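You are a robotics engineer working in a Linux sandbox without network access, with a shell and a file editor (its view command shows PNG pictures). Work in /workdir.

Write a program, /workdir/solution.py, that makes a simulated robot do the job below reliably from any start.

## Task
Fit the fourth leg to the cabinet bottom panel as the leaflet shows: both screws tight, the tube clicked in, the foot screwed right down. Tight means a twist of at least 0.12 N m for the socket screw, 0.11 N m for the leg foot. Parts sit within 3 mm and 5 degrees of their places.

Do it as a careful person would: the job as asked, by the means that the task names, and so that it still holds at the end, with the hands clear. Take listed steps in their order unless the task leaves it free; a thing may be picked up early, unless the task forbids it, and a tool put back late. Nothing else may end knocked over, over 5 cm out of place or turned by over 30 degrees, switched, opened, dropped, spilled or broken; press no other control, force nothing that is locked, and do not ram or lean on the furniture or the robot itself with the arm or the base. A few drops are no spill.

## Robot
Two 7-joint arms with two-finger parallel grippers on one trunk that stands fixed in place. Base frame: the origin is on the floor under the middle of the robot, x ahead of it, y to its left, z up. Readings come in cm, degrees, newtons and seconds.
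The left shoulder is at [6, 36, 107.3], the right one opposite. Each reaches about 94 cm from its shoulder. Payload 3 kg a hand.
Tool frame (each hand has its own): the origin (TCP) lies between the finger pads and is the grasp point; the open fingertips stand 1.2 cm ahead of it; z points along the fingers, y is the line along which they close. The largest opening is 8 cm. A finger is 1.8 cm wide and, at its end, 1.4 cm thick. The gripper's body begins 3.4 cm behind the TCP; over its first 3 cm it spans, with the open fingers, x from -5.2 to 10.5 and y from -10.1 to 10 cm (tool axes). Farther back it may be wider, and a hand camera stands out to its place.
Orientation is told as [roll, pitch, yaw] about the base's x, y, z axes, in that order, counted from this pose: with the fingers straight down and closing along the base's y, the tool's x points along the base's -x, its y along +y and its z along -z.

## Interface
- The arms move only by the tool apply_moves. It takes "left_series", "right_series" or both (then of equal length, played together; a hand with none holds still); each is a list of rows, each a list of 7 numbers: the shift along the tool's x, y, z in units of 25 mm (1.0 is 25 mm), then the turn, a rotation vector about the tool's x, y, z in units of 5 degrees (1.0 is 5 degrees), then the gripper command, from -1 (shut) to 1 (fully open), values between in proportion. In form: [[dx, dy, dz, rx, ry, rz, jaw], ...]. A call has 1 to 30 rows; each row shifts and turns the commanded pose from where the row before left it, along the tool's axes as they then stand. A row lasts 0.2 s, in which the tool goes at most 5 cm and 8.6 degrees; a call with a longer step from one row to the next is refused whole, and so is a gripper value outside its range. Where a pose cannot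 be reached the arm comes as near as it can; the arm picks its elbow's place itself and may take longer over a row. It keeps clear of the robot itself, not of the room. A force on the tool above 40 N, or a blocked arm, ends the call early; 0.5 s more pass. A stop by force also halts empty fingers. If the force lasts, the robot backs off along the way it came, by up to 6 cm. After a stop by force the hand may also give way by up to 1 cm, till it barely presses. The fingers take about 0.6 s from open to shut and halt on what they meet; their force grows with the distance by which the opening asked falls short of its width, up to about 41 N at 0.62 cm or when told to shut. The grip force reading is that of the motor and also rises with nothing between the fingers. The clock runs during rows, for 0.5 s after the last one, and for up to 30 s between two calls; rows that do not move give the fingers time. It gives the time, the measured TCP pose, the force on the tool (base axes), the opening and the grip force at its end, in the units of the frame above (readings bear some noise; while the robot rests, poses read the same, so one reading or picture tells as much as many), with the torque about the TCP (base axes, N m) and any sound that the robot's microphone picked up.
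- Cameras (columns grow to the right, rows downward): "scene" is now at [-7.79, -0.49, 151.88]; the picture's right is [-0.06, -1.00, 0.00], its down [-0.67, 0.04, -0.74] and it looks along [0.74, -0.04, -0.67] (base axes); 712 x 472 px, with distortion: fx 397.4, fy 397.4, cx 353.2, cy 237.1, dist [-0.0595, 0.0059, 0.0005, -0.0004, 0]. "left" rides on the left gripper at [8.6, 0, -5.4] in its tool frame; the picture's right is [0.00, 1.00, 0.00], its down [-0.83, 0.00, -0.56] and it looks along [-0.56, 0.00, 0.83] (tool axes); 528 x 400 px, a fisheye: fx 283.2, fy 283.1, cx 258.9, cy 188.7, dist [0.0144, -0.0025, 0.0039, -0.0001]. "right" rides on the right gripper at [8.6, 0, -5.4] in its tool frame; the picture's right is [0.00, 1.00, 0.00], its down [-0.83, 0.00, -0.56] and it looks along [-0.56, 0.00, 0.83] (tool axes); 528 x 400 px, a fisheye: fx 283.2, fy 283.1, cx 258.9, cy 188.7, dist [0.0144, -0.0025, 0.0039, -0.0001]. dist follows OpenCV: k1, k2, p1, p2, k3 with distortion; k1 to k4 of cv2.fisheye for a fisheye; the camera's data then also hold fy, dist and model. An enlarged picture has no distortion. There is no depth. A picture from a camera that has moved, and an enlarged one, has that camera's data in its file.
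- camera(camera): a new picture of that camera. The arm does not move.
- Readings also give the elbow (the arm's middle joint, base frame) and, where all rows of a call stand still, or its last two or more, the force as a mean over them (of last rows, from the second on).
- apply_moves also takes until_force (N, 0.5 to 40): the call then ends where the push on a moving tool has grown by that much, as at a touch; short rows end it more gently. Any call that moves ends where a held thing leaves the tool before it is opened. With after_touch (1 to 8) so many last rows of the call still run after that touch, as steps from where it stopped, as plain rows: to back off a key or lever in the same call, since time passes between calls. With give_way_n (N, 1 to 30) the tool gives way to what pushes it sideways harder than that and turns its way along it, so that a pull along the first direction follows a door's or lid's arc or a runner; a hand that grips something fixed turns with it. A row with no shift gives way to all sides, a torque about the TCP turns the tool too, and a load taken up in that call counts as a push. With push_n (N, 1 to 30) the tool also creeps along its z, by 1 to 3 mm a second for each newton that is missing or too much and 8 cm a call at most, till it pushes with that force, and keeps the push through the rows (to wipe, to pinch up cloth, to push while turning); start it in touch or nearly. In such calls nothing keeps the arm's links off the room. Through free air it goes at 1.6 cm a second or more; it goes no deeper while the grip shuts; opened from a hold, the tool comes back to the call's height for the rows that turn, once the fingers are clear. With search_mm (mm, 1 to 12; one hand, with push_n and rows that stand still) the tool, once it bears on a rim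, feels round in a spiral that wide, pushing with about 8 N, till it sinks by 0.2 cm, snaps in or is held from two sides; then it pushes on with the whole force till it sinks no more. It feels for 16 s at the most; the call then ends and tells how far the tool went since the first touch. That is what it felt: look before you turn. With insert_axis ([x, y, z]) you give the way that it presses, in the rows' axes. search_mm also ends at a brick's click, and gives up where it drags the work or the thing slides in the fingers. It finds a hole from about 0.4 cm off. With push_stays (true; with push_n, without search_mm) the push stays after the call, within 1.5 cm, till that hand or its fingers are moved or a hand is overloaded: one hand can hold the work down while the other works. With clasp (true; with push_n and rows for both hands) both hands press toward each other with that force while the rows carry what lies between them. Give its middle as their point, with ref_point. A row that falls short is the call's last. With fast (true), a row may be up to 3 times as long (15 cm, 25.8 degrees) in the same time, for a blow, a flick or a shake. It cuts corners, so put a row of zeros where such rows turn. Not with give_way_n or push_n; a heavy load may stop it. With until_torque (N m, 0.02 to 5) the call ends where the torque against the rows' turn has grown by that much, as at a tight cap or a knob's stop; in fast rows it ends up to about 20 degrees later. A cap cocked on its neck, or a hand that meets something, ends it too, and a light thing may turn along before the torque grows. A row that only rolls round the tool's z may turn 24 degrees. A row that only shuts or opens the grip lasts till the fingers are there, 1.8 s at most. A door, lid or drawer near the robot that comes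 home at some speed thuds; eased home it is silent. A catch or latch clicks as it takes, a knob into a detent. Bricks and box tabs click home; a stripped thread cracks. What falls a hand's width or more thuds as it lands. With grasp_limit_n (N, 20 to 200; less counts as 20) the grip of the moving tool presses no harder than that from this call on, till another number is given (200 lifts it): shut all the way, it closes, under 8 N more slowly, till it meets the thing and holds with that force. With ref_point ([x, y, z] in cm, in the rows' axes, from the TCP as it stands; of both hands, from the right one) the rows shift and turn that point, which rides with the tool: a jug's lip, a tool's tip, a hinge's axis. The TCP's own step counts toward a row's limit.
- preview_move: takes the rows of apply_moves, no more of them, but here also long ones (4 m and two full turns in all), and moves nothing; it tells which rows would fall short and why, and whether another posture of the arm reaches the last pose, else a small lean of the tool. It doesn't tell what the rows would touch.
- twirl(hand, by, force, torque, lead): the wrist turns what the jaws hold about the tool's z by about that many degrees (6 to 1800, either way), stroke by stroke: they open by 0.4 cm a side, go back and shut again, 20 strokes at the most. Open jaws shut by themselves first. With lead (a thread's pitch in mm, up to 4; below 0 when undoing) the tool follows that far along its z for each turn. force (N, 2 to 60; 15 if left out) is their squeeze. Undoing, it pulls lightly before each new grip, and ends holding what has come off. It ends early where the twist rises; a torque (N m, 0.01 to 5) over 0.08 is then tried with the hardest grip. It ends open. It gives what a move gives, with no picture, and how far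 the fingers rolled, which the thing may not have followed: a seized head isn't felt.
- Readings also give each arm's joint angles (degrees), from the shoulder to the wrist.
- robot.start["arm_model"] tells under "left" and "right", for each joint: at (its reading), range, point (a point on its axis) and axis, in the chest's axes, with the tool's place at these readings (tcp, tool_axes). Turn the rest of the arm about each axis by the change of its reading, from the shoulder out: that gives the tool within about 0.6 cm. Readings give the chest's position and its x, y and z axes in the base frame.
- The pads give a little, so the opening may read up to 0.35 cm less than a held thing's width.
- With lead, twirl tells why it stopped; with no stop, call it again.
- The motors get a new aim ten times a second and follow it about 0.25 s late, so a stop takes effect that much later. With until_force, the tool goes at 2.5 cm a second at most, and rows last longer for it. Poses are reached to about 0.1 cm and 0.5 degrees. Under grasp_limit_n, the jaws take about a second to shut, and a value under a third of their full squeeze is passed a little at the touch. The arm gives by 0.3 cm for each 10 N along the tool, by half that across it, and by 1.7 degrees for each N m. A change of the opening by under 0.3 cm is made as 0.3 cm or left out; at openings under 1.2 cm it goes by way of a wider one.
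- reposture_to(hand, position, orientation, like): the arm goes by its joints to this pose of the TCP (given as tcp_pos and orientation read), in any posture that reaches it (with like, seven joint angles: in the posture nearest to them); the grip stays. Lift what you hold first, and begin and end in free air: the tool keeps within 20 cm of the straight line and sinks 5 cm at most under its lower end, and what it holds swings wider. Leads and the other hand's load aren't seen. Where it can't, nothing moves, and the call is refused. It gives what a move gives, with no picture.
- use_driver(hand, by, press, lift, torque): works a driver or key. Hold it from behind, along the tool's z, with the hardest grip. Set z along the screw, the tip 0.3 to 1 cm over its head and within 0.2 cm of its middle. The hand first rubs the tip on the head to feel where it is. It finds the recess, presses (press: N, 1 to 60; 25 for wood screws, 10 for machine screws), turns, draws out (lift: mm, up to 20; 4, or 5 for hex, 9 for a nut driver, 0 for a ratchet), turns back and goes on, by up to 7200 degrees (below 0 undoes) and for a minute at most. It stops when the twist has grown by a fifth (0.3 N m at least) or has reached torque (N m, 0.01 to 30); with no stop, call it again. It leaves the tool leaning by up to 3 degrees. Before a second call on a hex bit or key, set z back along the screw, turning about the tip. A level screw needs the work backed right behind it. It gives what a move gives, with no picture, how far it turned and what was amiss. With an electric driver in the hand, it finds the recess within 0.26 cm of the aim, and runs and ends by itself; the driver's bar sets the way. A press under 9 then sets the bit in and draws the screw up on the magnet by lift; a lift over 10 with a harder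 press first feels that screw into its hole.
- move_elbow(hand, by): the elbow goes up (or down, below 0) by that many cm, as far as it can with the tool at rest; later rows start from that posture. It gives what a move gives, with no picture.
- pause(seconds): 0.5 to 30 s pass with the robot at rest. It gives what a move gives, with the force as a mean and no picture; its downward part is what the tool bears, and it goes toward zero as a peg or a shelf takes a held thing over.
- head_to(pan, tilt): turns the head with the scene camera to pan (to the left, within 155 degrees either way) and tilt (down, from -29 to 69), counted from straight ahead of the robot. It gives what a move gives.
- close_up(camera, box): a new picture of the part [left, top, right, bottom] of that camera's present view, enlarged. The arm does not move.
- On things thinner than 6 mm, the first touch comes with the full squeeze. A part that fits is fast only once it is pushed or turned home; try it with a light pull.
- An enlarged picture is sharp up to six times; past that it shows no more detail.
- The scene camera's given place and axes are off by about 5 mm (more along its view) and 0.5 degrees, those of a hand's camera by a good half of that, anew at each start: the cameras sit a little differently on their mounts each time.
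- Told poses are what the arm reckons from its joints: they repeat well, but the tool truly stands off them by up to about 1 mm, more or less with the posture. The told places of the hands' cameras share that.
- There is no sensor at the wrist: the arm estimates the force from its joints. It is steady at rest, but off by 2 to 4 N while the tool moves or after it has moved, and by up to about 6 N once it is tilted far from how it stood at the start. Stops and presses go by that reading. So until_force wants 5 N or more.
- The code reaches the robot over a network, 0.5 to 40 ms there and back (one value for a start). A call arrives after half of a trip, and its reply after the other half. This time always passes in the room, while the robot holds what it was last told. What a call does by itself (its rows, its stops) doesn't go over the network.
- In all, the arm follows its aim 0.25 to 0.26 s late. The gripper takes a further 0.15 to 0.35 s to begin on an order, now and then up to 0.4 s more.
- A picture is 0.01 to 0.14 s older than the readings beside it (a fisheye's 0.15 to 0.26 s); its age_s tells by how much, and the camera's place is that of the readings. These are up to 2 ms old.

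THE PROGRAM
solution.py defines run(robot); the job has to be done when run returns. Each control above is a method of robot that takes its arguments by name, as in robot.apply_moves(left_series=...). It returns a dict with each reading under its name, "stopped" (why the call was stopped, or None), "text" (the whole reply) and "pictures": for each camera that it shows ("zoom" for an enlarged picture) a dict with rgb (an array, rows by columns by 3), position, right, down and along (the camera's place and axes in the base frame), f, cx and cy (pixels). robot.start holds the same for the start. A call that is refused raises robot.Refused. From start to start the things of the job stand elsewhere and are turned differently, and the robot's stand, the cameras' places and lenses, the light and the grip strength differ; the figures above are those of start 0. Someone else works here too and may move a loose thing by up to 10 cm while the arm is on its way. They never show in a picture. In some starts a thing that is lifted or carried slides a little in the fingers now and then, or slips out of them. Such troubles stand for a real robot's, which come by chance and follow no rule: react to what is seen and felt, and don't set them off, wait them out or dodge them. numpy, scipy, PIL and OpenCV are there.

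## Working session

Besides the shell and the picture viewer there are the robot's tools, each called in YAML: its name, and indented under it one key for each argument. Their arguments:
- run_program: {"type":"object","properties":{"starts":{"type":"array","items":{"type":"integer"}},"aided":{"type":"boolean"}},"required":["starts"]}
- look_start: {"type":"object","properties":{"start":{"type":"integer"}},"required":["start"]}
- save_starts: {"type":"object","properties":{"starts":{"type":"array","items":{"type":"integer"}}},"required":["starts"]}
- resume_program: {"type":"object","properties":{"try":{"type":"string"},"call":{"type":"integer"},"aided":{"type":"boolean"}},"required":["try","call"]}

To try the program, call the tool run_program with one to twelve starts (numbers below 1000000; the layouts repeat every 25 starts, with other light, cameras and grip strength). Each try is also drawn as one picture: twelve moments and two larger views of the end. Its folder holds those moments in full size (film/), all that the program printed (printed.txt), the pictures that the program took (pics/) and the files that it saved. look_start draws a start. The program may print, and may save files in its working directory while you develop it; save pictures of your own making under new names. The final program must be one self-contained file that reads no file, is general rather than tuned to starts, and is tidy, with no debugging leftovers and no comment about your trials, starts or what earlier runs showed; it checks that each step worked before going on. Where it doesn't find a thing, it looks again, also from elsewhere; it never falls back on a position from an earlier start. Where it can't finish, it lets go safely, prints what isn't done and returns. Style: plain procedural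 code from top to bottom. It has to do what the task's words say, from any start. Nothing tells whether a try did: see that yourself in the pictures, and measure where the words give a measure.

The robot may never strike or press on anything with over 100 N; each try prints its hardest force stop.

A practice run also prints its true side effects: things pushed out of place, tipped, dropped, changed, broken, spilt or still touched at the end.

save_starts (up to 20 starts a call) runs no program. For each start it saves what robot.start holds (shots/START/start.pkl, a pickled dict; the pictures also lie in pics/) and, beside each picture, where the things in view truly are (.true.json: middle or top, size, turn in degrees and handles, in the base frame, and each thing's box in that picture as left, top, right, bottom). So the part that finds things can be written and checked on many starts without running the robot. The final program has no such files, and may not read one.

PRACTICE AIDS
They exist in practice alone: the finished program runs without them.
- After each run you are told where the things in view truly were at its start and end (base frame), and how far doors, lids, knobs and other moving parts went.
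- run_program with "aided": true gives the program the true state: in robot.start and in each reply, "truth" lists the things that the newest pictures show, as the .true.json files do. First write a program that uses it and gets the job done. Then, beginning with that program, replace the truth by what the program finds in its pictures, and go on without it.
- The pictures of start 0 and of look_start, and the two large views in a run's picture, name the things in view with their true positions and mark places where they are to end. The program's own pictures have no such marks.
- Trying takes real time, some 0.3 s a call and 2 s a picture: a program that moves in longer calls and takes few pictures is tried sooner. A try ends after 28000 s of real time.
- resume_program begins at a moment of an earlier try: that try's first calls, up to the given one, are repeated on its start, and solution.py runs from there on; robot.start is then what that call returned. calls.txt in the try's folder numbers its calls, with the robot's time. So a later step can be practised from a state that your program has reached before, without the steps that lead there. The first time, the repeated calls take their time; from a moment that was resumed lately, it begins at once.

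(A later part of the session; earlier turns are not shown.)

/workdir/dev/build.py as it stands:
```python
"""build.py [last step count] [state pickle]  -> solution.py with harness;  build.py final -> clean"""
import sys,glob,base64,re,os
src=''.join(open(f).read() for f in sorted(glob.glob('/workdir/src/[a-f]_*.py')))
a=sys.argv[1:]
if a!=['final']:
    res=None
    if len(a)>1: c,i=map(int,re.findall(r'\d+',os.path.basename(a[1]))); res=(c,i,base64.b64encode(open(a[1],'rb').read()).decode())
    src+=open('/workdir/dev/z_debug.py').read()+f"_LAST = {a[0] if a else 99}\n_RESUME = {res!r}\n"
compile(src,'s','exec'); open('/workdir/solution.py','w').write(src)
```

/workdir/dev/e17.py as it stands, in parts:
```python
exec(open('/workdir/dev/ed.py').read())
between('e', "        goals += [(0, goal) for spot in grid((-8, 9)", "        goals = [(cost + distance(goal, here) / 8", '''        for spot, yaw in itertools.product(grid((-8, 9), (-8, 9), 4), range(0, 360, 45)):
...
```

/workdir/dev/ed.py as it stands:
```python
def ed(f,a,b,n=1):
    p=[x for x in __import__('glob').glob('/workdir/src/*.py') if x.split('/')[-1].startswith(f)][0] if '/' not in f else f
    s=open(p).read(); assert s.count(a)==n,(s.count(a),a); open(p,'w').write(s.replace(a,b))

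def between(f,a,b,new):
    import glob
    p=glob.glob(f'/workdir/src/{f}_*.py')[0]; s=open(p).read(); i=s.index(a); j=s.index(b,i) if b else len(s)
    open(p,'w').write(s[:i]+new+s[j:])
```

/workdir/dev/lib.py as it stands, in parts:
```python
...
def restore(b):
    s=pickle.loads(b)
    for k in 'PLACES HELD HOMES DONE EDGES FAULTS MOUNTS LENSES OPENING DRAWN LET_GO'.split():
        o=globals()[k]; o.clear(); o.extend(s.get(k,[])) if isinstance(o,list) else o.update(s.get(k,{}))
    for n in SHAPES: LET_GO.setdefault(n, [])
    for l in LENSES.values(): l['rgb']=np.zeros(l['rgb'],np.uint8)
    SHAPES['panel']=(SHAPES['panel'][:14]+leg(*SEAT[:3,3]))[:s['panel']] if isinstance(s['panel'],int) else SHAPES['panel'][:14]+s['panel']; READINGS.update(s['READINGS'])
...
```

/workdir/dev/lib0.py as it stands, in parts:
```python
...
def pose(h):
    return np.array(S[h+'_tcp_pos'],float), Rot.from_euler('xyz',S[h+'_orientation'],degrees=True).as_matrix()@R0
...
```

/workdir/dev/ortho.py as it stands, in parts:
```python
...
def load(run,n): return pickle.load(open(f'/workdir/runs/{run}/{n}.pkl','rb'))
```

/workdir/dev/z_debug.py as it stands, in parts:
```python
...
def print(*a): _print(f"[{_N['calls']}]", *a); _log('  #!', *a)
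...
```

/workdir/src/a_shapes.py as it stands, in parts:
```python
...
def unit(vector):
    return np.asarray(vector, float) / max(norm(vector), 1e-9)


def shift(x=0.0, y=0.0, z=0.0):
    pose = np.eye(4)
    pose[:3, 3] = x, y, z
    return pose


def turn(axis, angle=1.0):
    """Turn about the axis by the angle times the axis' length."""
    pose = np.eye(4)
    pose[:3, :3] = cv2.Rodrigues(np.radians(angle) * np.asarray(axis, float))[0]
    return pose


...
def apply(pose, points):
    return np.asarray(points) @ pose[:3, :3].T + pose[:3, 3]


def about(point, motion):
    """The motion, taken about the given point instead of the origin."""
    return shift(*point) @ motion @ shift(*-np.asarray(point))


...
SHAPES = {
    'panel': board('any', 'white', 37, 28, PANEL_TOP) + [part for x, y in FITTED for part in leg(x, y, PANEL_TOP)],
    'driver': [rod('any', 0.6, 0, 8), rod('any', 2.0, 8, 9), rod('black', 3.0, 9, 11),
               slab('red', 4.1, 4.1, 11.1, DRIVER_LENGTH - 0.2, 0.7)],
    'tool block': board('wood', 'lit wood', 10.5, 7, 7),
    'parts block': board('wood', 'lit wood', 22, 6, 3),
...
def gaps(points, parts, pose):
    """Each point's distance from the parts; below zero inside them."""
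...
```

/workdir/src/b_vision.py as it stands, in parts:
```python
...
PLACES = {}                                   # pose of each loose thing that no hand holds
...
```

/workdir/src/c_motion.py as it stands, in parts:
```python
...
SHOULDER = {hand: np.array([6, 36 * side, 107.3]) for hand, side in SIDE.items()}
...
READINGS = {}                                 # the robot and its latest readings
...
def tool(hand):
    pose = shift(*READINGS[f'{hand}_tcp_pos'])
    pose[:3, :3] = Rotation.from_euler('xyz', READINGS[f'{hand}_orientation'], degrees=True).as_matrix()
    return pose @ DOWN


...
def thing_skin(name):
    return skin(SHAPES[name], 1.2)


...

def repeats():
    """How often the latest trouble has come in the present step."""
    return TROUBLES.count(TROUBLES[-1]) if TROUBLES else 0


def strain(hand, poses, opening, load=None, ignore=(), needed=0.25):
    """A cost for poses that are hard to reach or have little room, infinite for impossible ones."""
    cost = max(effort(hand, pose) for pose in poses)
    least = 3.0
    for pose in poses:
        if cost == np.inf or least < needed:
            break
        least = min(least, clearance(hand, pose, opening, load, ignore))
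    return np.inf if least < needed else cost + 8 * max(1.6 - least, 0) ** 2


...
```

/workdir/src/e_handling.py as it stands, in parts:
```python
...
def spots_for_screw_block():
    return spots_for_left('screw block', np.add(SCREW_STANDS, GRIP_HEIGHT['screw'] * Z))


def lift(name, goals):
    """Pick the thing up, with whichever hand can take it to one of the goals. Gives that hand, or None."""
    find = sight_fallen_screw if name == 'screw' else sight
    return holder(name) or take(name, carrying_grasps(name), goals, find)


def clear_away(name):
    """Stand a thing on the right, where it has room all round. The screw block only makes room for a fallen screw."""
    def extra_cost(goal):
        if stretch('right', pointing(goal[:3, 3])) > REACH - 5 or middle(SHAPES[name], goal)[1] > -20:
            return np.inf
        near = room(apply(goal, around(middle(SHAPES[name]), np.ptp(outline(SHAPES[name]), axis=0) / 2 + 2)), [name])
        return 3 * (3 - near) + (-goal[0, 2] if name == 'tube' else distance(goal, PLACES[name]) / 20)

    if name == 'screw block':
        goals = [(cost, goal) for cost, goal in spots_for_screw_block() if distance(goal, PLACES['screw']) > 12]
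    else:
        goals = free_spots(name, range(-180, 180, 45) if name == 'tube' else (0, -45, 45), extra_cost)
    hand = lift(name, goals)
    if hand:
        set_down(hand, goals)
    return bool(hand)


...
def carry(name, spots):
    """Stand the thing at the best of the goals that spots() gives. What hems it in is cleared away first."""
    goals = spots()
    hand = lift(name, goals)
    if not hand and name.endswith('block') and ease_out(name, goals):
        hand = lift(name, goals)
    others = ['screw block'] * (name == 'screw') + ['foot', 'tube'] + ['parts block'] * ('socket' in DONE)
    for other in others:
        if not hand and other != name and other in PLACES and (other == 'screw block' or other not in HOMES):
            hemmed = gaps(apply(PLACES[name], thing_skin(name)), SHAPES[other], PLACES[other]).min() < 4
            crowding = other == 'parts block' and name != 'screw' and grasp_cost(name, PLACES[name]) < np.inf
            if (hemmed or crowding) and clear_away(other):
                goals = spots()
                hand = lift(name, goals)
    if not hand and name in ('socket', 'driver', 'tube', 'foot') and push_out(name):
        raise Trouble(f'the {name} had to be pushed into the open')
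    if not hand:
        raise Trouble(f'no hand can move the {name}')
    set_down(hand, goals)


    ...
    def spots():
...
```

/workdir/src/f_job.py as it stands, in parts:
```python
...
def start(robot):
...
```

```bash
cd /workdir; cat dev/lib.py | head -60; ls shots | tr '\n' ' '; cat dev/z_debug.py | head -150
```

```text
import glob,pickle,sys
exec(''.join(open(f).read() for f in sorted(glob.glob('/workdir/src/[a-f]_*.py'))))
np.set_printoptions(precision=2, suppress=True, linewidth=200)
import re,json,os
def restore(b):
    s=pickle.loads(b)
    for k in 'PLACES HELD HOMES DONE EDGES FAULTS MOUNTS LENSES OPENING DRAWN LET_GO'.split():
        o=globals()[k]; o.clear(); o.extend(s.get(k,[])) if isinstance(o,list) else o.update(s.get(k,{}))
    for n in SHAPES: LET_GO.setdefault(n, [])
    for l in LENSES.values(): l['rgb']=np.zeros(l['rgb'],np.uint8)
    SHAPES['panel']=(SHAPES['panel'][:14]+leg(*SEAT[:3,3]))[:s['panel']] if isinstance(s['panel'],int) else SHAPES['panel'][:14]+s['panel']; READINGS.update(s['READINGS'])
_cache={}
def shots(run):
    """call number -> (function chain, args, reply with rgb loader, state)"""
    run=run if run.startswith('/') else glob.glob('/workdir/runs/'+run.replace('/','_start'))[0]
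    if run not in _cache:
        R=[x for x in pickle.load(open(run+'/replies.pkl','rb')) if x[4]]
        chain={int(l.split()[0]):l.split()[2] for l in open(run+'/log.txt') if re.match(r'\d+ t.* close_up',l)}
        files=sorted(glob.glob(run+'/pics/*_zoom.png'),key=lambda f:int(f.split('/')[-1].split('_')[0]))[-len(R):]
        _cache[run]={n:(chain[n],k,r,s,f) for (n,_,k,r,s),f in zip(R,files)}
    return _cache[run]
def replay(run,call):
    """restore the state at this close_up and make command() serve its picture"""
    global command
    chain,k,r,s,f=shots(run)[call]; restore(s)
    pic=dict(r['pictures']['zoom'],rgb=cv2.imread(f)[...,::-1].copy())
    def command(name,**a): return {'pictures':{'zoom':pic},'stopped':None}
    return k['camera'],pic,r.get('truth',[])
def draw(pic,view,parts,pose,col=(0,255,0),im=None,gain=1):
    im=np.clip(pic['rgb'][...,::-1]*float(gain),0,255).astype(np.uint8) if im is None else im
    for p in parts:
        h=cv2.convexHull(np.round(project(view,apply(pose,p['outline']))*16).astype(np.int32)); cv2.polylines(im,[h],True,col,1,cv2.LINE_AA,4)
    return im
def sheet(ims,cols=4,w=380,out='/workdir/my/a.png'):
    t=[]
    for im in ims:
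        s=w/max(im.shape[:2]); im=cv2.resize(im,None,fx=s,fy=s,interpolation=cv2.INTER_AREA); c=np.zeros((w,w,3),np.uint8); c[:im.shape[0],:im.shape[1]]=im[:w,:w]; t.append(c)
    while len(t)%cols: t.append(t[0]*0)
    cv2.imwrite(out,np.vstack([np.hstack(t[i:i+cols]) for i in range(0,len(t),cols)]))
def label(im,s): cv2.putText(im,str(s),(4,22),0,.7,(0,255,255),2); return im
0 1 10 11 12 13 14 15 16 17 18 19 2 20 21 22 23 24 3 4 5 6 7 8 9 

# ======== development harness
import pickle, traceback, base64, time
np.set_printoptions(precision=2, suppress=True, linewidth=220)
_N = {'calls': 0, 'truth': [], 'replies': []}
_KEYS = 'PLACES HELD HOMES DONE EDGES FAULTS MOUNTS LENSES OPENING DRAWN FOOT CATCH LET_GO'.split()
_NAMES = {'panel': 'cabinet bottom panel', 'driver': 'electric cross screwdriver', 'tool block': 'tool block', 'parts block': 'leg parts block',
          'screw block': 'screw block', 'screwdriver': 'cross screwdriver', 'socket': 'leg socket', 'foot': 'leg foot', 'tube': 'leg tube', 'screw': 'socket screw'}
def _log(*a):
    with open('log.txt', 'a') as f: f.write(' '.join(map(str, a)) + '\n')
def _state():
    s = {k: globals()[k] for k in _KEYS}
    s['LENSES'] = {c: {k: (v.shape if k == 'rgb' else v) for k, v in l.items()} for c, l in LENSES.items()}
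    s['panel'] = SHAPES['panel'][14:]; s['READINGS'] = {k: v for k, v in READINGS.items() if k.startswith(('left_', 'right_', 'time'))}
    return pickle.dumps(s)
def _restore(b):
    s = pickle.loads(b)
    for k in _KEYS:
        o = globals()[k]; o.clear(); o.extend(s.get(k, [])) if isinstance(o, list) else o.update(s.get(k, {}))
    for n in SHAPES: LET_GO.setdefault(n, [])
    if 'FOOT' not in s: FOOT.update(turn=sum(s.get('FOOT_TURNS', [])), doubt=0.0); CATCH.extend(['snap'] * ('tube' in DONE) + _CATCH)
    if isinstance(s.get('FALLEN'), list): LET_GO['screw'] = s['FALLEN']
    for l in LENSES.values(): l['rgb'] = np.zeros(l['rgb'], np.uint8)
    SHAPES['panel'] = (SHAPES['panel'][:14] + leg(*SEAT[:3, 3]))[:s['panel']] if isinstance(s['panel'], int) else SHAPES['panel'][:14] + s['panel']; READINGS.update(s['READINGS'])
def _err(name, pose):
    ts = [t for t in _N['truth'] if t['name'] == _NAMES.get(name)]
    if not ts: return ''
    c = apply(pose, [0, 0, .85]) if name == 'socket' else middle(SHAPES[name], pose)
    t = min(ts, key=lambda t: norm(c - t['centre']))
    return f"{name} err {c - t['centre']} tilt {angle_between(pose[:3, 2], Z):.1f}/{t.get('tilt')} yaw {wrap(heading(pose[:3, 0]) - t.get('yaw', 0), 180):.1f}"
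_command = command
_CATCH = []; _SKIP = []; _DROPS = {}; _RNG = []; _PLAN = {}; _DROP_P = [1.0]; _DROP_ROWS = [22]
def _inject(k):
    h = 'left' if 'left_series' in k else 'right'
    rows = k[h + '_series']
    if not _RNG: _RNG.append(np.random.default_rng(int(abs(LENSES['scene']['f']) * 1000) + _N['calls']))
    for x in SIDE:
        if x not in HELD: _PLAN.pop(x, None)
    if h not in HELD or len(k) > 1 or not _DROPS.get(HELD[h][0]) or OTHER[h] in HELD: return None
    if h not in _PLAN: _PLAN[h] = _RNG[0].integers(1, _DROP_ROWS[0] if h == 'left' and HELD[h][0] in GRIP_HEIGHT else 16) if _RNG[0].random() < _DROP_P[0] else 1e9
    if len(rows) < 3 or _PLAN[h] >= len(rows): _PLAN[h] -= len(rows); return None
    n = int(max(_PLAN.pop(h), 0)); _DROPS[HELD[h][0]] -= 1
    jaw = min(width(h) + 0.6, 8) / 4 - 1
    still = [0, 0, 0, 0, 0, 0]
    rows = rows[:max(n - 1, 0)] + [r[:6] + [jaw] for r in (rows + [still] * 3)[max(n - 1, 0):n + 3]] + [still + [jaw], still + [-1]]
    return {h + '_series': rows[-30:]}
def command(name, **k):
    k2 = _inject(k) if name == 'apply_moves' else None
    r = _command(name, **(k2 or k)); _N['calls'] += 1
    if k2: r['stopped'] = 'INJECTED: the held thing left the tool'
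    if 'truth' in r and r.get('pictures'): _N['truth'] = r['truth']
    _N['replies'].append((_N['calls'], name, k, {a: ({c: {x: y for x, y in p.items() if x != 'rgb'} for c, p in b.items()} if a == 'pictures' else b) for a, b in r.items() if a != 'text'}, _state() if name == 'close_up' else None))
    fr = '>'.join(f.name for f in traceback.extract_stack()[:-1] if f.name in globals() and f.name not in ('run', 'attempt', 'follow', '_run') and f.name[0] != '_')
    h = k.get('hand') or ('left' if 'left_series' in k else 'right' if 'right_series' in k else None)
    if name != 'pause' and (name != 'preview_move' or len(r) > 4 and any('short' in x for x in r)):
        s = f"{_N['calls']} t{READINGS['time_s']:.0f} {fr} {name if name != 'apply_moves' else ''}"
        if h and name != 'preview_move': s += f" {h[0].upper()} {np.array(READINGS[h + '_tcp_pos'])} {np.round(READINGS[h + '_orientation']).astype(int)} F{np.round(READINGS[h + '_force']).astype(int)} w{width(h)} j{np.round(READINGS[h + '_joint angles'])[[2, 4, 5, 6]].astype(int)}"
        s += ''.join(f" |{x}: {str(r[x])[:110]}" for x in r if (x in ('heard', 'turned', 'fingers rolled') or 'reach' in x or 'short' in x or 'went' in x or x == 'stopped') and r[x])
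        _log(s)
    return r
def _watch(fn, after):
    f = globals()[fn]
    def _w(*a, **k):
        r = f(*a, **k); after(r, *a, **k); return r
    globals()[fn] = _w
_watch('notice', lambda r, *a: [_log('  # seen', _err(n, PLACES[n])) for n in r[0]])
_watch('sight_screw', lambda r, *a: _log('  # screw', _err('screw', PLACES['screw'])))
_watch('spot_screw', lambda r, *a: _log('  # spot', r[1] and '%.2f %s %.0f %s' % (r[1], r[0][:3, 3], heading(r[0][:3, 2]), _err('screw', r[0])), [(t['centre'], t['tilt']) for t in _N['truth'] if t['name'] == 'socket screw']))
_watch('survey', lambda r: [_log('  # after', _err(n, PLACES[n]) if n in PLACES else n + ' unknown', [(t['centre'], t.get('tilt')) for t in _N['truth'] if t['name'] == _NAMES[n]]) for n in loose(THINGS) if LET_GO[n] and TROUBLES and n in TROUBLES[-1].split()])
_watch('feel_screw', lambda r, *a: _log('  # felt', r))
_watch('find_tip', lambda r, *a: _log('  # tip contrast %.3f' % r[1], [r[0] - t['pivot'] for t in _N['truth'] if t['name'].endswith('screwdriver shaft')]))
_watch('fit_tube_end', lambda r, *a: _log('  # tube end %.3f' % r))
_watch('twist_foot', lambda r, p, a: _log('  # twist %.1f %.3f %.1f' % (a, r, FOOT['turn'])))
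_watch('feel_foot', lambda r: _log('  # shown %.0f count %.0f' % (r, FOOT['turn'])))
_watch('feel_length', lambda r: _log('  # length', HELD['left'][1][:3, 3]))
_watch('fit_outline', lambda r, *a: _log('  # outline share %.2f' % r[1]))
_watch('sight_holes', lambda r: _log('  # seat', seat()[:3, 3], '%.2f' % heading(seat()[:3, 0])))
_watch('sight_seat', lambda r, *a: _log('  # seat', seat()[:3, 3], '%.2f' % heading(seat()[:3, 0]), _err('socket', seat()) if 'socket' in DONE else ''))
_watch('measure_load', lambda r: _log('  # load', HELD['left'][1][:3, 3], HELD['left'][1][:3, 2], _err(HELD['left'][0], tool('left') @ HELD['left'][1])))
_watch('calibrate_hand_camera', lambda r: _log('  # fault', FAULTS['left'][:3, 3], turn_vector(FAULTS['left']), seat()[:3, 3]))
STEPS[2] = STEPS[2][0], calibrate_hand_camera, True
_print = print
def print(*a): _print(f"[{_N['calls']}]", *a); _log('  #!', *a)
_attempt = attempt
def attempt(step):
    names = [n for n, s, _ in STEPS if s is step]
    if names:
        _log('#STEP', names[0], 'call', _N['calls']); open(f"state_{_N['calls']}_{_ALL.index(names[0])}.pkl", 'wb').write(_state())
    return _attempt(step)
_ALL = [n for n, *_ in STEPS]
_run = run
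def run(robot):
    global start
    if _RESUME:
        _N['calls'] = _RESUME[0]
        def start(robot): _restore(base64.b64decode(_RESUME[2])); READINGS['robot'] = robot
    STEPS[:] = [s for i, s in enumerate(STEPS) if (_RESUME[1] if _RESUME else 0) <= i < _LAST and i not in _SKIP]
    try: _run(robot)
    except Exception: print(traceback.format_exc()[-900:])
    pickle.dump(_N['replies'], open('replies.pkl', 'wb'))
```

```bash
cd /workdir; cat > dev/fk.py <<'E'
exec(open('/workdir/dev/lib.py').read())
AM=pickle.load(open('/workdir/shots/0/start.pkl','rb'))['arm_model']
def fk(hand,q):
    m=AM[hand]; T=shift(z=107.3); out=[]
    for a,p,q0,qi in zip(m['axis'],m['point'],m['at'],q):
        out.append((apply(T,p),T[:3,:3]@np.array(a)))
        T=T@about(p,turn(unit(a),qi-q0))
    return out, apply(T,m['tcp'])
E
cat > /tmp/w.py <<'E'
exec(open('/workdir/dev/fk.py').read())
R=pickle.load(open('/workdir/runs/062_start190/replies.pkl','rb'))
def wrist(hand,pose):
    behind=apply(pose,-20.7*Z); t=SHOULDER[hand]-behind
    return behind+8.8*unit(t-(t@pose[:3,2])*pose[:3,2])
for n,name,k,x,s in R:
    if s: restore(s)
    if n in (382,386,402,416,420,421,443,444):
        READINGS.update(x)
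        J,t=fk('left',x['left_joint angles']); W=J[5][0]; E=J[3][0]
        P=np.linspace(W,E,30)
        d={nm:gaps(P,SHAPES[nm],p) for nm,p in PLACES.items()}
        nm=min(d,key=lambda k:d[k].min())
        We=wrist('left',tool('left'))
        print(n,bool(x['stopped']),W,We,t-x['left_tcp_pos'],nm,'%.1f'%d[nm].min(),d[nm].argmin(),'est %.1f'%gaps(We[None],SHAPES['panel'],PLACES['panel'])[0],J[5][1])
# layouts: gap of the foot to the blocks
for s in range(25):
    T=json.load(open(glob.glob(f'/workdir/shots/{s}/pics/*scene.true.json')[0]))
    T=T['things'] if isinstance(T,dict) and 'things' in T else T
    g={t['name']:t for t in T if 'name' in t}
    f=g.get('leg foot')
    if not f: print(s,'no foot'); continue
    o=[]
    for nm,key in (('parts block','leg parts block'),('screw block','screw block')):
        b=g[key]; p=shift(*b['centre'][:2],74)@turn(Z,b['yaw'])
        o.append('%s %.1f'%(nm,gaps(np.array([[*f['centre'][:2],75.5]]),SHAPES[nm],p)[0]-2.6))
    print(s,f['centre'],f['tilt'],o)
E
python3 /tmp/w.py
```

```text
382 False [65.09 10.55 99.22] [63.69  8.45 98.81] [-0.02 -0.06 -0.01] panel 14.1 0 est 14.7 [0.64 0.73 0.23]
386 True [67.29 16.91 97.23] [59.45 11.61 91.64] [ 0.02 -0.06  0.07] panel 11.1 0 est 7.8 [ 0.68 -0.14  0.72]
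402 True [66.45 16.73 96.74] [59.46 11.45 92.12] [-0.02 -0.08 -0.02] panel 10.6 0 est 8.3 [ 0.73 -0.01  0.69]
416 False [64.41 16.78 94.22] [59.56 11.66 91.67] [ 0.08  0.09 -0.02] panel 8.0 0 est 7.8 [0.74 0.33 0.58]
420 False [64.49 16.93 94.09] [59.62 11.82 91.52] [ 0.04 -0.05  0.07] panel 7.9 0 est 7.6 [0.75 0.33 0.58]
421 True [65.07 16.46 93.54] [60.31 11.36 91.14] [ 0.02  0.02 -0.09] panel 7.3 0 est 7.3 [0.74 0.35 0.57]
443 False [65.15 17.23 94.62] [59.62 11.76 91.72] [ 0.06  0.06 -0.04] panel 8.4 0 est 7.7 [0.76 0.25 0.6 ]
444 True [65.75 16.99 94.54] [60.34 11.58 91.63] [ 0.03 -0.03  0.  ] panel 8.3 0 est 7.5 [0.75 0.27 0.61]Traceback (most recent call last):
  File "/tmp/w.py", line 25, in <module>
    b=g[key]; p=shift(*b['centre'][:2],74)@turn(Z,b['yaw'])
      ~^^^^^
KeyError: 'leg parts block'
```

```bash
cd /workdir; cat > /tmp/w.py <<'E'
exec(open('/workdir/dev/fk.py').read())
def wrist(hand,pose):
    behind=apply(pose,-20.7*Z); t=SHOULDER[hand]-behind
    return behind+8.8*unit(t-(t@pose[:3,2])*pose[:3,2])
import collections
for run in sorted(glob.glob('/workdir/runs/06[12]_start*')):
    R=pickle.load(open(run+'/replies.pkl','rb'))
    chain={int(l.split()[0]):l.split()[2] for l in open(run+'/log.txt') if re.match(r'\d+ t',l)}
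    best={}
    for n,name,k,x,s in R:
        if s: restore(s)
        if name=='apply_moves' and PLACES:
            READINGS.update(x); h='left' if 'left_series' in k else 'right'
            W=wrist(h,tool(h))[None]
            d={nm:gaps(W,SHAPES[nm],p)[0] for nm,p in PLACES.items()}; d['table']=W[0,2]-74 if W[0,0]>50 else 99
            nm=min(d,key=d.get)
            if d[nm]<13:
                key=(h,nm,chain[n].split('>')[0])
                if key not in best or d[nm]<best[key][0]: best[key]=(round(d[nm],1),n)
    print(run[-3:],[(k[0][0],k[1],k[2][:12],*v) for k,v in best.items()])
for s in range(25):
    g={}
    for fn in glob.glob(f'/workdir/shots/{s}/pics/*.true.json'):
        T=json.load(open(fn)); T=T['things'] if isinstance(T,dict) and 'things' in T else T
        g.update({t['name']:t for t in T if 'name' in t})
    f=g.get('leg foot')
    if not f: print(s,'no foot'); continue
    o=[]
    for nm,key in (('parts block','leg parts block'),('screw block','screw block')):
        if key not in g: continue
        b=g[key]; p=shift(*b['centre'][:2],74)@turn(Z,b['yaw'])
        o.append('%s %.1f'%(nm,gaps(np.array([[*f['centre'][:2],75.5]]),SHAPES[nm],p)[0]-2.6))
    print(s,f['centre'],f['tilt'],o)
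E
python3 /tmp/w.py 2>&1 | sed 's/np.float64//g' | cut -c1-330
```

```text
174 []
175 []
176 []
177 []
178 []
179 []
180 []
181 []
182 []
183 []
184 []
185 []
177 [('l', 'panel', 'click_tube', (11.9), 285)]
180 []
184 [('l', 'panel', 'seat_socket', (11.0), 80), ('l', 'panel', 'set_screws', (6.9), 135)]
186 [('r', 'foot', 'click_tube', (10.8), 308)]
187 []
188 []
189 []
190 [('l', 'panel', 'click_tube', (6.0), 470), ('l', 'panel', 'recover', (11.2), 422)]
191 [('l', 'panel', 'click_tube', (10.1), 363)]
192 []
193 []
194 []
0 [64.3, -39.0, 75.9] 60 []
1 [75.0, -36.9, 76.0] 0 []
2 [61.9, -32.6, 76.0] 0 ['parts block 2.6', 'screw block 17.7']
3 [59.1, -22.8, 76.0] 0 ['parts block 4.1', 'screw block 21.4']
4 [59.5, -24.4, 76.0] 0 ['parts block 3.4', 'screw block 20.0']
5 [67.6, -26.8, 76.0] 0 ['parts block 1.1', 'screw block 14.8']
6 [60.0, -18.1, 76.0] 0 ['parts block 2.9', 'screw block 15.9']
7 [65.7, -18.0, 75.8] 60 ['parts block 0.4', 'screw block 18.6']
8 [61.6, -26.0, 76.0] 0 ['parts block 4.2', 'screw block 19.6']
9 [60.4, -17.6, 76.0] 0 ['parts block 5.3', 'screw block 15.4']
10 [72.3, -15.9, 75.8] 60 ['parts block -0.3', 'screw block 7.2']
11 [71.6, -29.4, 75.8] 60 ['parts block 1.2', 'screw block 14.2']
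12 [75.4, -27.3, 76.0] 0 ['parts block 8.4', 'screw block 13.6']
13 [58.0, -13.0, 76.1] 5 ['parts block -0.9', 'screw block 12.8']
14 [64.1, -32.0, 76.0] 0 ['parts block 0.2', 'screw block 18.1']
15 [72.9, -19.9, 75.8] 60 ['parts block -0.6', 'screw block 8.4']
16 [69.4, -42.4, 76.0] 0 ['parts block 11.1', 'screw block 27.2']
17 [64.7, -39.2, 75.8] 60 ['parts block 0.2', 'screw block 21.7']
18 [66.2, -29.1, 76.0] 0 ['parts block 0.2', 'screw block 13.5']
19 [61.0, -28.4, 76.0] 0 ['parts block 2.4', 'screw block 20.2']
20 [58.3, -21.0, 75.8] 60 ['parts block 0.3', 'screw block 22.0']
21 [62.0, -18.1, 75.9] 60 ['parts block 0.9', 'screw block 20.3']
22 [60.1, -21.8, 76.0] 0 ['parts block 3.2', 'screw block 13.1']
23 [60.7, -30.3, 76.0] 0 ['parts block 2.7', 'screw block 19.2']
24 [65.2, -34.4, 76.0] 0 ['parts block 0.4', 'screw block 20.7']
```

```bash
cd /workdir; cp -r src dev/src_062; python3 - <<'E'
exec(open('/workdir/dev/ed.py').read())
ed('c','''def repeats():
    """How often''','''def wrist_strain(hand, pose):
    """A cost for poses that bring the wrist, which stands off the tool's axis toward the shoulder, near tall things."""
    behind = apply(pose, -20.7 * Z)
    arm = SHOULDER[hand] - behind
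    wrist = behind + 8.8 * unit(arm - arm @ pose[:3, 2] * pose[:3, 2])
    return sum(6 * max(10 - gaps([wrist], SHAPES[name], PLACES[name])[0], 0) for name in ('panel', 'driver') if name in PLACES)


def repeats():
    """How often''')
ed('c','''    return np.inf if least < needed else cost + 8 * max(1.6 - least, 0) ** 2''','''    return np.inf if least < needed else cost + 8 * max(1.6 - least, 0) ** 2 + wrist_strain(hand, poses[0])''')
ed('e','''def clear_away(name):
    """Stand a thing on the right, where it has room all round. The screw block only makes room for a fallen screw."""
''','''def gap_between(name, other):
    return gaps(apply(PLACES[name], thing_skin(name)), SHAPES[other], PLACES[other]).min()


def free_block(name):
    """A foot that leans on a block would topple as the block goes, so it is cleared away first."""
    if name.endswith('block') and name in PLACES and 'foot' in PLACES and gap_between('foot', name) < 0.3:
        clear_away('foot')


def clear_away(name):
    """Stand a thing on the right, where it has room all round. The screw block only makes room for a fallen screw."""
''')
ed('e','''    if name == 'screw block':
        goals = [(cost, goal) for cost, goal in spots_for_screw_block()''','''    free_block(name)
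    if name == 'screw block':
        goals = [(cost, goal) for cost, goal in spots_for_screw_block()''')
ed('e','''    goals = spots()
    hand = lift(name, goals)
    if not hand and name.endswith('block') and ease_out''','''    free_block(name)
    goals = spots()
    hand = lift(name, goals)
    if not hand and name.endswith('block') and ease_out''')
ed('e','''            hemmed = gaps(apply(PLACES[name], thing_skin(name)), SHAPES[other], PLACES[other]).min() < 4
''','''            hemmed = gap_between(name, other) < 4
''')
E
python3 dev/build.py 99; cat src/b_vision.py
```

```text
# ---------------------------------------------------------------- pictures

def camera_pose(picture):
    pose = shift(*picture['position'])
    pose[:3, :3] = Rotation.from_matrix(np.transpose([picture[key] for key in ('right', 'down', 'along')])).as_matrix()
    return pose


def project(view, points):
    local = (np.asarray(points) - view['pose'][:3, 3]) @ view['pose'][:3, :3]
    return local[..., :2] / np.maximum(local[..., 2:], 0.5) * view['f'] + view['centre']


def back_project(view, pixels, height):
    """The points at that height which show at the pixels."""
    flat = (np.atleast_2d(pixels) - view['centre']) / view['f']
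    rays = np.c_[flat, np.ones(len(flat))] @ view['pose'][:3, :3].T
    eye = view['pose'][:3, 3]
    return eye + rays * ((height - eye[2]) / np.minimum(rays[:, 2:], -1e-3))


def in_picture(view, points, border=0):
    pixels = project(view, points)
    return np.all((pixels >= border) & (pixels < np.array(view['light'].shape[::-1]) - 1 - border), axis=-1)


def make_view(picture):
    """An enlarged picture with its camera: grey values, and logarithms of brightness and of two colour ratios."""
    rgb = cv2.GaussianBlur(picture['rgb'].astype(np.float32), (0, 0), 1.0)
    colour = np.log(rgb + 4)
    return dict(pose=camera_pose(picture), f=picture['f'], centre=np.array([picture['cx'], picture['cy']]),
                grey=rgb.mean(2), hidden=np.zeros(rgb.shape[:2], bool),
                light=colour.mean(2), warm=colour[..., 0] - colour[..., 2], red=colour[..., 0] - colour[..., 1])


def sample(image, pixels):
    pixels = np.asarray(pixels, np.float32)
    flat = pixels.reshape(-1, pixels.shape[-2], 2)
    values = cv2.remap(np.asarray(image, np.float32), flat, None, cv2.INTER_LINEAR, borderMode=cv2.BORDER_REPLICATE)
    return values.reshape(pixels.shape[:-1])


def pixels_per_cm(view, point):
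    return view['f'] / ((point - view['pose'][:3, 3]) @ view['pose'][:3, 2])


def above(values, level, softness):
    return np.clip((values - level) / softness, -1, 1)


def colour_evidence(view, panel):
    """For each colour, how much each pixel speaks for it (1) or against it (-1).

    Colours are judged against the blue table top, which takes out the light's strength and cast.
    Where the white panel, whose mask is given, fills much of the picture, the table's colour is inferred from it.
    """
    if panel.mean() > 0.4:
        ground, offsets = panel, (0.85, 0.32, 0.155)
    else:
        smooth = cv2.blur(view['warm'], (7, 7))
        lit = (view['light'] > np.median(view['light'][~panel]) - 0.7) & ~view['hidden']
        ground, offsets = lit & (smooth < np.percentile(smooth[lit], 4) + 0.08), (0, 0, 0)
    light, warm, red = (view[key] - np.median(view[key][ground]) + offset for key, offset in zip(('light', 'warm', 'red'), offsets))
    table = np.minimum(-above(cv2.blur(warm, (3, 3)), 0.115, 0.05), above(light, -1.3, 0.2))
    plain = np.minimum(-table, np.maximum(-above(warm, 0.52, 0.1), -above(light, -1.3, 0.2)))
    tinted = above(warm, 0.58, 0.1)
    wood = np.minimum(tinted, -above(red, 0.56, 0.06))
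    evidence = {
        'white': np.minimum(plain, above(light, 0.42, 0.1)),
        'grey': np.minimum.reduce([plain, -above(light, 0.5, 0.1), np.maximum(above(light, -0.45, 0.15), 0.6)]),
        'black': np.minimum(plain, -above(light, -0.15, 0.15)),
        'wood': np.minimum(wood, 0.7 - 0.3 * above(light, 0.1, 0.15)),
        'lit wood': np.minimum(wood, 0.5 + 0.5 * above(light, 0.1, 0.15)),
        'orange': np.minimum.reduce([tinted, above(red, 0.5, 0.05), -above(red, 1.0, 0.1)]),
        'red': above(red, 1.0, 0.15),
        'steel': np.minimum(-tinted, above(light, -0.3, 0.2)),
    }
    # Another thing may stand in front, so only bare table speaks fully against a colour.
    evidence = {key: np.maximum(value, -0.65 - 0.35 * table) for key, value in evidence.items()}
    evidence.update(any=-0.3 * table, table=table)
    return {key: value * ~view['hidden'] for key, value in evidence.items()}


def paint(view, parts, pose):
    """The picture region that the parts cover, and for each of its pixels the number of the part."""
    outlines = [project(view, apply(pose, part['outline'])) for part in parts]
    size = view['light'].shape[::-1]
    low = np.clip(np.min([points.min(0) for points in outlines], 0), 0, np.subtract(size, 1)).astype(int)
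    high = np.clip(np.max([points.max(0) for points in outlines], 0) + 2, low + 1, size).astype(int)
    labels = np.zeros((high - low)[::-1], np.uint8)
    eye = (view['pose'][:3, 3] - pose[:3, 3]) @ pose[:3, 2]
    for index in np.argsort([-abs(part['middle'][2] - eye) for part in parts]):
        hull = cv2.convexHull(np.round(np.clip(outlines[index] - low, -3e4, 3e4) * 16).astype(np.int32))
        cv2.fillConvexPoly(labels, hull, int(index) + 1, shift=4)
    return (slice(low[1], high[1]), slice(low[0], high[0])), labels


def agreement(view, evidence, parts, pose):
    """The evidence summed over the shape's picture, and the area that this picture has."""
    region, labels = paint(view, parts, pose)
    total = area = 0.0
    for number, part in enumerate(parts, 1):
        mask = (labels == number).view(np.uint8)
        count = cv2.countNonZero(mask)
        total += count * cv2.mean(evidence[part['colour']][region], mask)[0]
        area += count * (part['colour'] != 'any')
    return total, max(area, 1.0)


def silhouette(view, parts, pose, margin=0):
    region, labels = paint(view, parts, pose)
    mask = np.zeros(view['light'].shape, np.uint8)
    mask[region] = labels > 0
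    return cv2.dilate(mask, np.ones((2 * margin + 1,) * 2, np.uint8)) > 0


def refine(view, evidence, parts, posed, steps, tolerance=0.02, stiffness=0.0):
    """Fit the shape, whose pose is posed(values). Gives the pose and the share of it that agrees."""
    steps = np.array(steps, float)
    area = agreement(view, evidence, parts, posed(0 * steps))[1]

    def misfit(values):
        return stiffness * values @ values - agreement(view, evidence, parts, posed(values * steps))[0] / area

    values = 0 * steps
    for size in (1.0, 0.3):
        simplex = values + size * np.vstack([0 * steps, np.eye(len(steps))])
        values = minimize(misfit, values, method='Nelder-Mead', options=dict(
            initial_simplex=simplex, xatol=tolerance, fatol=1.0, maxfev=60 * len(steps))).x
    total, area = agreement(view, evidence, parts, posed(values * steps))
    return posed(values * steps), total / area


def slid(pose):
    """The poses that a thing takes when it is shifted and turned on a level top."""
    return lambda values: shift(*values[:2]) @ about(pose[:3, 3], turn(Z, values[2])) @ pose


def refine_standing(view, evidence, name, pose):
    extent = np.ptp(outline(SHAPES[name], pose), axis=0)[:2].max()
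    step = min(0.8, extent / 8)
    return refine(view, evidence, SHAPES[name], slid(pose), (step, step, 125 * step / extent), tolerance=0.05)


def search(view, evidence, name, rests):
    """Try the thing in all headings, for each stance at its spots, and refine the best tries."""
    parts = coloured(name)
    main = max(parts, key=lambda part: len(part['inner']))
    limit = np.array(view['light'].shape[::-1]) - 1

    def votes(part, pose, spots):
        pixels = project(view, spots[:, None] + apply(pose, part['inner']))
        inside = np.all((pixels >= 0) & (pixels <= limit), axis=-1)
        pixels = np.clip(pixels, 0, limit).astype(int)
        return evidence[part['colour']][pixels[..., 1], pixels[..., 0]] * inside

    fits = []
    for stance, spots in rests:
        spots = spots[np.mean(votes(main, stance, spots) > 0, axis=1) > 0.15]
        tries = []
        for yaw in range(0, 360, 12) if len(spots) else ():
            pose = turn(Z, yaw) @ stance
            scores = np.hstack([votes(part, pose, spots) for part in parts]).mean(1)
            tries += [shift(*spot) @ pose for spot in spots[np.argsort(-scores)[:4]]]
        chosen = []
        for pose in sorted(tries, key=lambda pose: -agreement(view, evidence, SHAPES[name], pose)[0]):
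            if len(chosen) < 4 and all(distance(pose, other) > 3 or turn_between(pose, other) > 40 for other in chosen):
                chosen.append(pose)
        fits += [refine_standing(view, evidence, name, pose) for pose in chosen]
    return max(fits, default=(None, -1.0), key=lambda fit: agreement(view, evidence, SHAPES[name], fit[0])[0])


def explain(view, evidence, name, pose):
    """Take the pixels that a thing accounts for out of the evidence for other things."""
    parts = SHAPES[name][2:] if name == 'panel' else SHAPES[name]
    for colour in {part['colour'] for part in parts}:
        mask = silhouette(view, [part for part in parts if part['colour'] == colour], pose, 2)
        for key in ('any', 'wood', 'lit wood') if 'wood' in colour else ('any', 'grey', 'black', 'orange'):
            evidence[key][mask] = np.minimum(evidence[key][mask], -0.2)


def rim_points(view, parts, pose):
    """Points on the shape's visible outline, in its own frame, and the outward way at each in the picture."""
    points, normals = [], []
    for part in parts:
        pixels = project(view, apply(pose, part['outline']))
        ring = cv2.convexHull(pixels.astype(np.float32), returnPoints=False).ravel()
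        for start, end in zip(ring, np.roll(ring, -1)):
            edge = pixels[end] - pixels[start]
            count = int(norm(edge) / 6 + 0.7)
            for share in (np.arange(count) + 0.5) / max(count, 1):
                points.append(part['outline'][start] * (1 - share) + part['outline'][end] * share)
                normals.append(unit([edge[1], -edge[0]]))
    if not points:
        return points, normals
    points, normals = np.array(points), np.array(normals)
    covered = silhouette(view, parts, pose) | view['hidden']
    beside = project(view, apply(pose, points)) + 3 * normals
    visible = in_picture(view, apply(pose, points), 8) & (sample(covered, beside) < 0.5)
    return points[visible], normals[visible]


def fit_outline(view, parts, posed, spreads, reaches):
    """Fit a shape's outline to the edges of something dark on a light ground.

    The pose is posed(values), and the values are expected within their spreads. One more value is the
    width by which all edges seem to lie too far out. Gives the pose and the share of the outline that is on an edge.
    """
    spreads = np.r_[spreads, 0.03]
    values = np.zeros(len(spreads))
    scale = pixels_per_cm(view, middle(parts, posed(values)))
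    for reach in reaches:
        points, normals = rim_points(view, parts, posed(values))
        if len(points) < 12:
            return posed(values), 0.0
        pixels = project(view, apply(posed(values), points))
        offsets = np.arange(-int(reach * scale) - 2, int(reach * scale) + 3)
        slopes = np.gradient(sample(view['grey'], pixels[:, None] + offsets[:, None] * normals[:, None]), axis=1)
        peaks = np.maximum(slopes - 0.7 * slopes.max(1, keepdims=True), 0)
        peaks *= np.abs(offsets - offsets[slopes.argmax(1), None]) < 5
        edges = pixels + normals * (peaks @ offsets / (peaks.sum(1) + 1e-6))[:, None]
        strong = slopes.max(1) > max(0.25 * np.percentile(slopes.max(1), 80), 1.0)

        def misses(values):
            return np.sum((project(view, apply(posed(values), points)) - edges) * normals, axis=1)[strong] / scale + values[-1]

        def residuals(values):
            bounded = np.arctan(misses(values) / (0.15 * reach)) * 0.15 * reach
            return np.r_[bounded / (0.004 * np.sqrt(len(points))), values / spreads]

        values = least_squares(residuals, values, x_scale=spreads).x
    return posed(values), np.sum(np.abs(misses(values)) < 0.04) / len(points)


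def find_tip(view, pose):
    """Lay the outline of the driver's bit on its faint edges. Gives the tip's place and the mean contrast."""
    points, normals = rim_points(view, BIT, pose)
    shifts = grid((-1.6, 1.6), (-1.6, 1.6), 0.02) * pixels_per_cm(view, pose[:3, 3])
    spots = project(view, apply(pose, points)) + shifts[:, None]
    contrast = sample(view['light'], spots + 3 * normals) - sample(view['light'], spots - 3 * normals)
    contrast = np.clip(contrast, -0.1, 0.1).mean(1)
    return back_project(view, project(view, pose[:3, 3]) + shifts[contrast.argmax()], pose[2, 3])[0], contrast.max()


def fit_tube_end(view, end, rings):
    """Lay the tube's flanks and the rings (radius, depth) of one end on the picture's edges. Gives their mean contrast."""
    eye = apply(inv(end), view['pose'][:3, 3])
    facing = np.arctan2(eye[1], eye[0])
    points, ways = [], []
    for (radius, depth), angle in itertools.product(rings, np.radians(np.arange(0, 360, 6))):
        if not depth or np.cos(angle) < -0.3:
            points.append([radius * np.cos(facing + angle), radius * np.sin(facing + angle), -depth])
            ways.append([-np.sin(facing + angle), np.cos(facing + angle), 0])
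    for side, depth in itertools.product((-1, 1), np.arange(0.3, 2.3, 0.07)):
        angle = facing + side * np.arccos(min(1.7 / norm(eye[:2]), 1))
        points.append([1.7 * np.cos(angle), 1.7 * np.sin(angle), -depth])
        ways.append(Z)
    along = project(view, apply(end, np.add(points, 0.01 * np.array(ways)))) - project(view, apply(end, points))
    normals = along[:, ::-1] * [1, -1] / norm(along, axis=1, keepdims=True)
    scale = pixels_per_cm(view, end[:3, 3])

    def contrast(images, pixels, reach):
        light, warm = (sample(image, pixels + reach * normals) - sample(image, pixels - reach * normals) for image in images)
        return np.tanh(np.hypot(light, 2 * warm) / 0.15).mean(-1)

    def pixels(values):
        return project(view, apply(shift(*view['pose'][:3, :3] @ values[:3]) @ end @ turn([*values[3:], 0], 10), points))

    values, best = np.zeros(5), 0.0
    for reach in (0.06, 0.035, 0.02):
        images = [cv2.GaussianBlur(view[key], (0, 0), 0.6 * reach * scale) for key in ('light', 'warm')]
        if not best:
            shifts = grid((-1.3, 1.3), (-1.3, 1.3), 0.04)
            values[:2] = shifts[contrast(images, pixels(values) + scale * shifts[:, None], reach * scale).argmax()]
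        simplex = values + reach * np.vstack([np.zeros(5), np.diag([1, 1, 6, 3, 3])])
        fit = minimize(lambda values: -contrast(images, pixels(values), reach * scale), values,
                       method='Nelder-Mead', options=dict(initial_simplex=simplex, xatol=0.003, fatol=1.0))
        values, best = fit.x, -fit.fun
    return best


def round_spots(view, point):
    """The middles and diameters of the round dark spots on the light, level top that the point lies on."""
    size = int(1.8 * pixels_per_cm(view, point)) | 1
    white = cv2.morphologyEx(view['grey'], cv2.MORPH_CLOSE, np.ones((size, size), np.uint8))
    dark = (view['grey'] < 0.65 * white) & (white > 0.4 * white.max()) & ~view['hidden']
    spots = []
    for contour in cv2.findContours(dark.astype(np.uint8), cv2.RETR_LIST, cv2.CHAIN_APPROX_NONE)[0]:
        rim = back_project(view, contour[:, 0], point[2])
        moments = cv2.moments(rim[:, :2].astype(np.float32))
        diameter = 2 * np.sqrt(moments['m00'] / np.pi)
        if 0.35 < diameter < 1.35:
            centre = np.array([moments['m10'] / moments['m00'], moments['m01'] / moments['m00'], point[2]])
            if norm(rim - centre, axis=1).max() < 0.65 * diameter:
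                spots.append((centre, diameter))
    return spots


def find_holes(view, expected):
    """The seat's pose and the pixels of its four holes, or None. The pose is headed like the expected one.

    The holes' pattern may show too large or too small, as the camera's distance is not exactly known.
    """
    spots = round_spots(view, expected[:3, 3])
    pegs, pilots = ([centre for centre, diameter in spots if (diameter > 0.8) == wide] for wide in (True, False))
    for pair, ends in itertools.product(itertools.permutations(pegs, 2), itertools.permutations(pilots, 2)):
        holes = np.array(pair + ends)
        seat = shift(*holes.mean(0)) @ turn(Z, heading(ends[1] - ends[0]))
        size = norm(ends[1] - ends[0]) / np.ptp(SCREW_HOLES)
        pattern = apply(seat, size * np.array(PEG_HOLES + SCREW_HOLES))
        if turn_between(seat, expected) < 90 and abs(size - 1) < 0.25 and np.abs(pattern - holes).max() < 0.25:
            return seat, project(view, holes)
    return None


# ---------------------------------------------------------------- what is where

PLACES = {}                                   # pose of each loose thing that no hand holds
HELD = {}                                     # hand: name of the thing and its pose in the tool frame
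LET_GO = {name: [] for name in SHAPES}        # for each thing, the points where it has left a hand
HOMES = {}                                    # where the things belong that have to go back
DONE = []                                     # the finished parts of the job
TROUBLES = []                                 # what has gone wrong in the present step, since the last slip
EDGES = {}                                    # the table top's near, right and left edge
BACK_EDGE = 101.0                             # the leaflet stands behind this
SEARCH_ORDER = [['panel'], ['driver'], ['tool block'], ['parts block'], ['screw block'],
                ['socket'], ['screwdriver'], ['foot', 'tube']]
THINGS = sum(SEARCH_ORDER, [])


def seat():
    return PLACES['panel'] @ SEAT


def upright(name):
    return PLACES[name][2, 2] > 0.7


def on_table(points, margin):
    x, y = np.asarray(points)[..., 0], np.asarray(points)[..., 1]
    return ((x > EDGES['near'] + margin) & (x < BACK_EDGE)
            & (y > EDGES['right'] + margin) & (y < EDGES['left'] - margin))


def table_evidence(view):
    """Colour evidence without the floor, the walls and the leaflet."""
    panel = np.zeros_like(view['hidden'])
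    if 'panel' in PLACES:
        panel = silhouette(view, SHAPES['panel'][1:2], PLACES['panel']) & ~silhouette(view, SHAPES['panel'][2:], PLACES['panel'])
    evidence = colour_evidence(view, panel & ~view['hidden'])
    rows, columns = np.indices(view['light'].shape)
    ground = back_project(view, np.c_[columns.ravel(), rows.ravel()], TABLE)
    if not EDGES:
        bare = cv2.erode(evidence['table'], np.ones((5, 5))).ravel() > 0.5
        (near, right, _), (_, left, _) = np.percentile(ground[bare], (0.1, 99.9), axis=0)
        EDGES.update(near=near, right=right, left=left)
    outside = ~on_table(ground, -1.0).reshape(rows.shape)
    for key in ('white', 'grey', 'black', 'wood', 'lit wood', 'orange'):
        evidence[key][outside] = np.minimum(evidence[key][outside], -0.2)
    return evidence


def ground_heights(points, name):
    """For each point, the height over the table of the top that the thing would lie on there."""
    heights = np.zeros(len(points))
    for support, height in (('panel', PANEL_TOP), ('parts block', 3 * bool(LET_GO[name]))):
        if support in PLACES and support != name:
            heights[gaps(points * [1, 1, 0] + TABLE * Z, SHAPES[support][:1], PLACES[support]) <= 0.01] = height
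    return heights


def possible_rests(name, near=None, radius=6.0):
    """The stances in which the thing could be, each with the spots where it could be so."""
    spots = grid((EDGES['near'], BACK_EDGE), (EDGES['right'], EDGES['left']), 1.4)
    spots = np.c_[spots, np.full(len(spots), TABLE)]
    if name == 'tool block' and 'driver' in PLACES and upright('driver'):
        near, radius = PLACES['driver'][:3, 3], 3.5
    if near is not None:
        spots = spots[norm(spots[:, :2] - near[:2], axis=1) < radius]
    grounds = spots + np.outer(ground_heights(spots, name), Z) if name in ('foot', 'tube') or LET_GO[name] else spots
    rests = [(stance, grounds) for stance in STANCES[name]]
    if name == 'driver':
        in_block = norm(spots - PLACES['tool block'][:3, 3], axis=1) < 3 if 'tool block' in PLACES else slice(None)
        return [(STANCES[name][0], spots[in_block])] + rests[1:] * bool(LET_GO[name])
    if name == 'socket' and 'parts block' in PLACES:
        off_block = gaps(spots, SHAPES['parts block'], PLACES['parts block'])
        in_holes = [(LEVEL, spots[off_block < 1] + 3 * Z)]
        if not LET_GO[name]:
            return in_holes + [(STANCES[name][0], spots[off_block > 4])]
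        if 'panel' in PLACES:
            in_holes.append((LEVEL, grounds[norm(grounds - seat()[:3, 3], axis=1) < 1.5]))
        return in_holes + rests
    return rests


def seek(view, evidence, names, least):
    """Search for things that may be taken for each other. Gives the poses that explain the picture best."""
    results = []
    for order in itertools.permutations(names):
        rest = {key: value.copy() for key, value in evidence.items()}
        found, total = {}, 0.0
        for name in order:
            pose, share = search(view, rest, name, possible_rests(name))
            if share > least:
                found[name] = pose
                total += agreement(view, rest, SHAPES[name], pose)[0]
                explain(view, rest, name, pose)
        results.append((total, found))
    return max(results, key=lambda result: result[0])[1]


def steel_evidence(view, scale):
    """How much each pixel speaks for a loose screw.

    That is the neutral colour on the table and the blocks, the grey on the panel, and the light on the socket's plate.
    """
    evidence, light = table_evidence(view), view['light']
    steel = np.maximum.reduce([evidence[key] for key in ('white', 'grey', 'black')])
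    steel[silhouette(view, SHAPES['panel'][:1], PLACES['panel'], int(0.2 * scale))] = 0
    top = silhouette(view, [slab('any', 36.5, 27.5, PANEL_TOP, PANEL_TOP)], PLACES['panel'])
    if top.any():
        shade = np.percentile(light[top], 85) - light[top]
        steel[top] = np.minimum(above(shade, 0.4, 0.1), -above(shade, 1.12, 0.1))
    plate = silhouette(view, [slab('any', 8.4, 4.4, PLATE, PLATE, 0.8)], seat())
    sheen = cv2.morphologyEx(light, cv2.MORPH_TOPHAT, np.ones((int(1.6 * scale),) * 2, np.uint8))
    steel[plate] = above(sheen[plate], 0.35, 0.1)
    for operation, size in ((cv2.MORPH_OPEN, 0.22), (cv2.MORPH_CLOSE, 0.4), (cv2.MORPH_OPEN, 0.3)):
        steel = cv2.morphologyEx(steel, operation, cv2.getStructuringElement(cv2.MORPH_ELLIPSE, (int(size * scale) | 1,) * 2))
    return steel * ~view['hidden']


def spot_screw(view, point, least=0.0):
    """The pose of the likeliest fallen screw in a picture about the point, and a score of its likeness.

    With a least score, a screw that stands on its head is looked for too. From afar it is a mere blob, which gets that score.
    """
    scale = pixels_per_cm(view, point)
    steel = steel_evidence(view, scale)
    blobs = dict(view, grey=cv2.GaussianBlur(-50 * steel, (0, 0), 0.04 * scale))
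    known = view['hidden'].copy()
    for name, pose in PLACES.items():
        rods = [part for part in SHAPES[name] if part['corner'] == part['half'][0]]
        if rods and name != 'screw':
            known |= silhouette(view, rods, pose, int(0.4 * scale))
    fits = []
    for contour in cv2.findContours((steel > 0.2).astype(np.uint8), cv2.RETR_LIST, cv2.CHAIN_APPROX_NONE)[0]:
        for height in (3, PANEL_TOP + PLATE, PANEL_TOP, 0):
            rim = back_project(view, contour[:, 0], TABLE + height + 0.4) - 0.4 * Z
            spot = rim.mean(0)
            if room(np.array([spot - 0.1 * Z]), ['screw']) < 0:
                break
        radius = cv2.minEnclosingCircle(rim[:, :2].astype(np.float32))[1]
        whole = in_picture(view, rim + 0.4 * Z, 3).all() and sample(known, contour[:, 0]).mean() < 0.6
        axis = heading(np.linalg.svd(rim - spot, full_matrices=False)[2][0])
        stances = [turn(Z, angle) @ STANCES['screw'][0] for angle in (axis, axis + 180)] * bool(0.7 < radius < 1.9)
        if least and whole and 0.35 < radius < 1.2 and height in (0, PANEL_TOP) and on_table(spot, 1):
            if room(np.array([spot + 1.5 * Z]), ['screw']) > 1.4 and norm(spot[:2] - point[:2]) < 12:
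                stances.append(STANCES['screw'][1])
                fits.append((shift(*spot) @ stances[-1], least))
        for stance in stances * bool(whole):
            pose, edged = fit_outline(blobs, SHAPES['screw'], slid(shift(*spot) @ stance), (0.3, 0.3, 15), (0.4, 0.25))
            if height == PANEL_TOP:
                pose, edged = fit_outline(view, SHAPES['screw'], slid(pose), (0.3, 0.3, 15), (0.2, 0.1))
            fits.append((pose, edged * np.divide(*agreement(view, {'steel': steel / 2 + 0.5}, SHAPES['screw'], pose))))
    return max(fits, key=lambda fit: fit[1], default=(None, 0))
```

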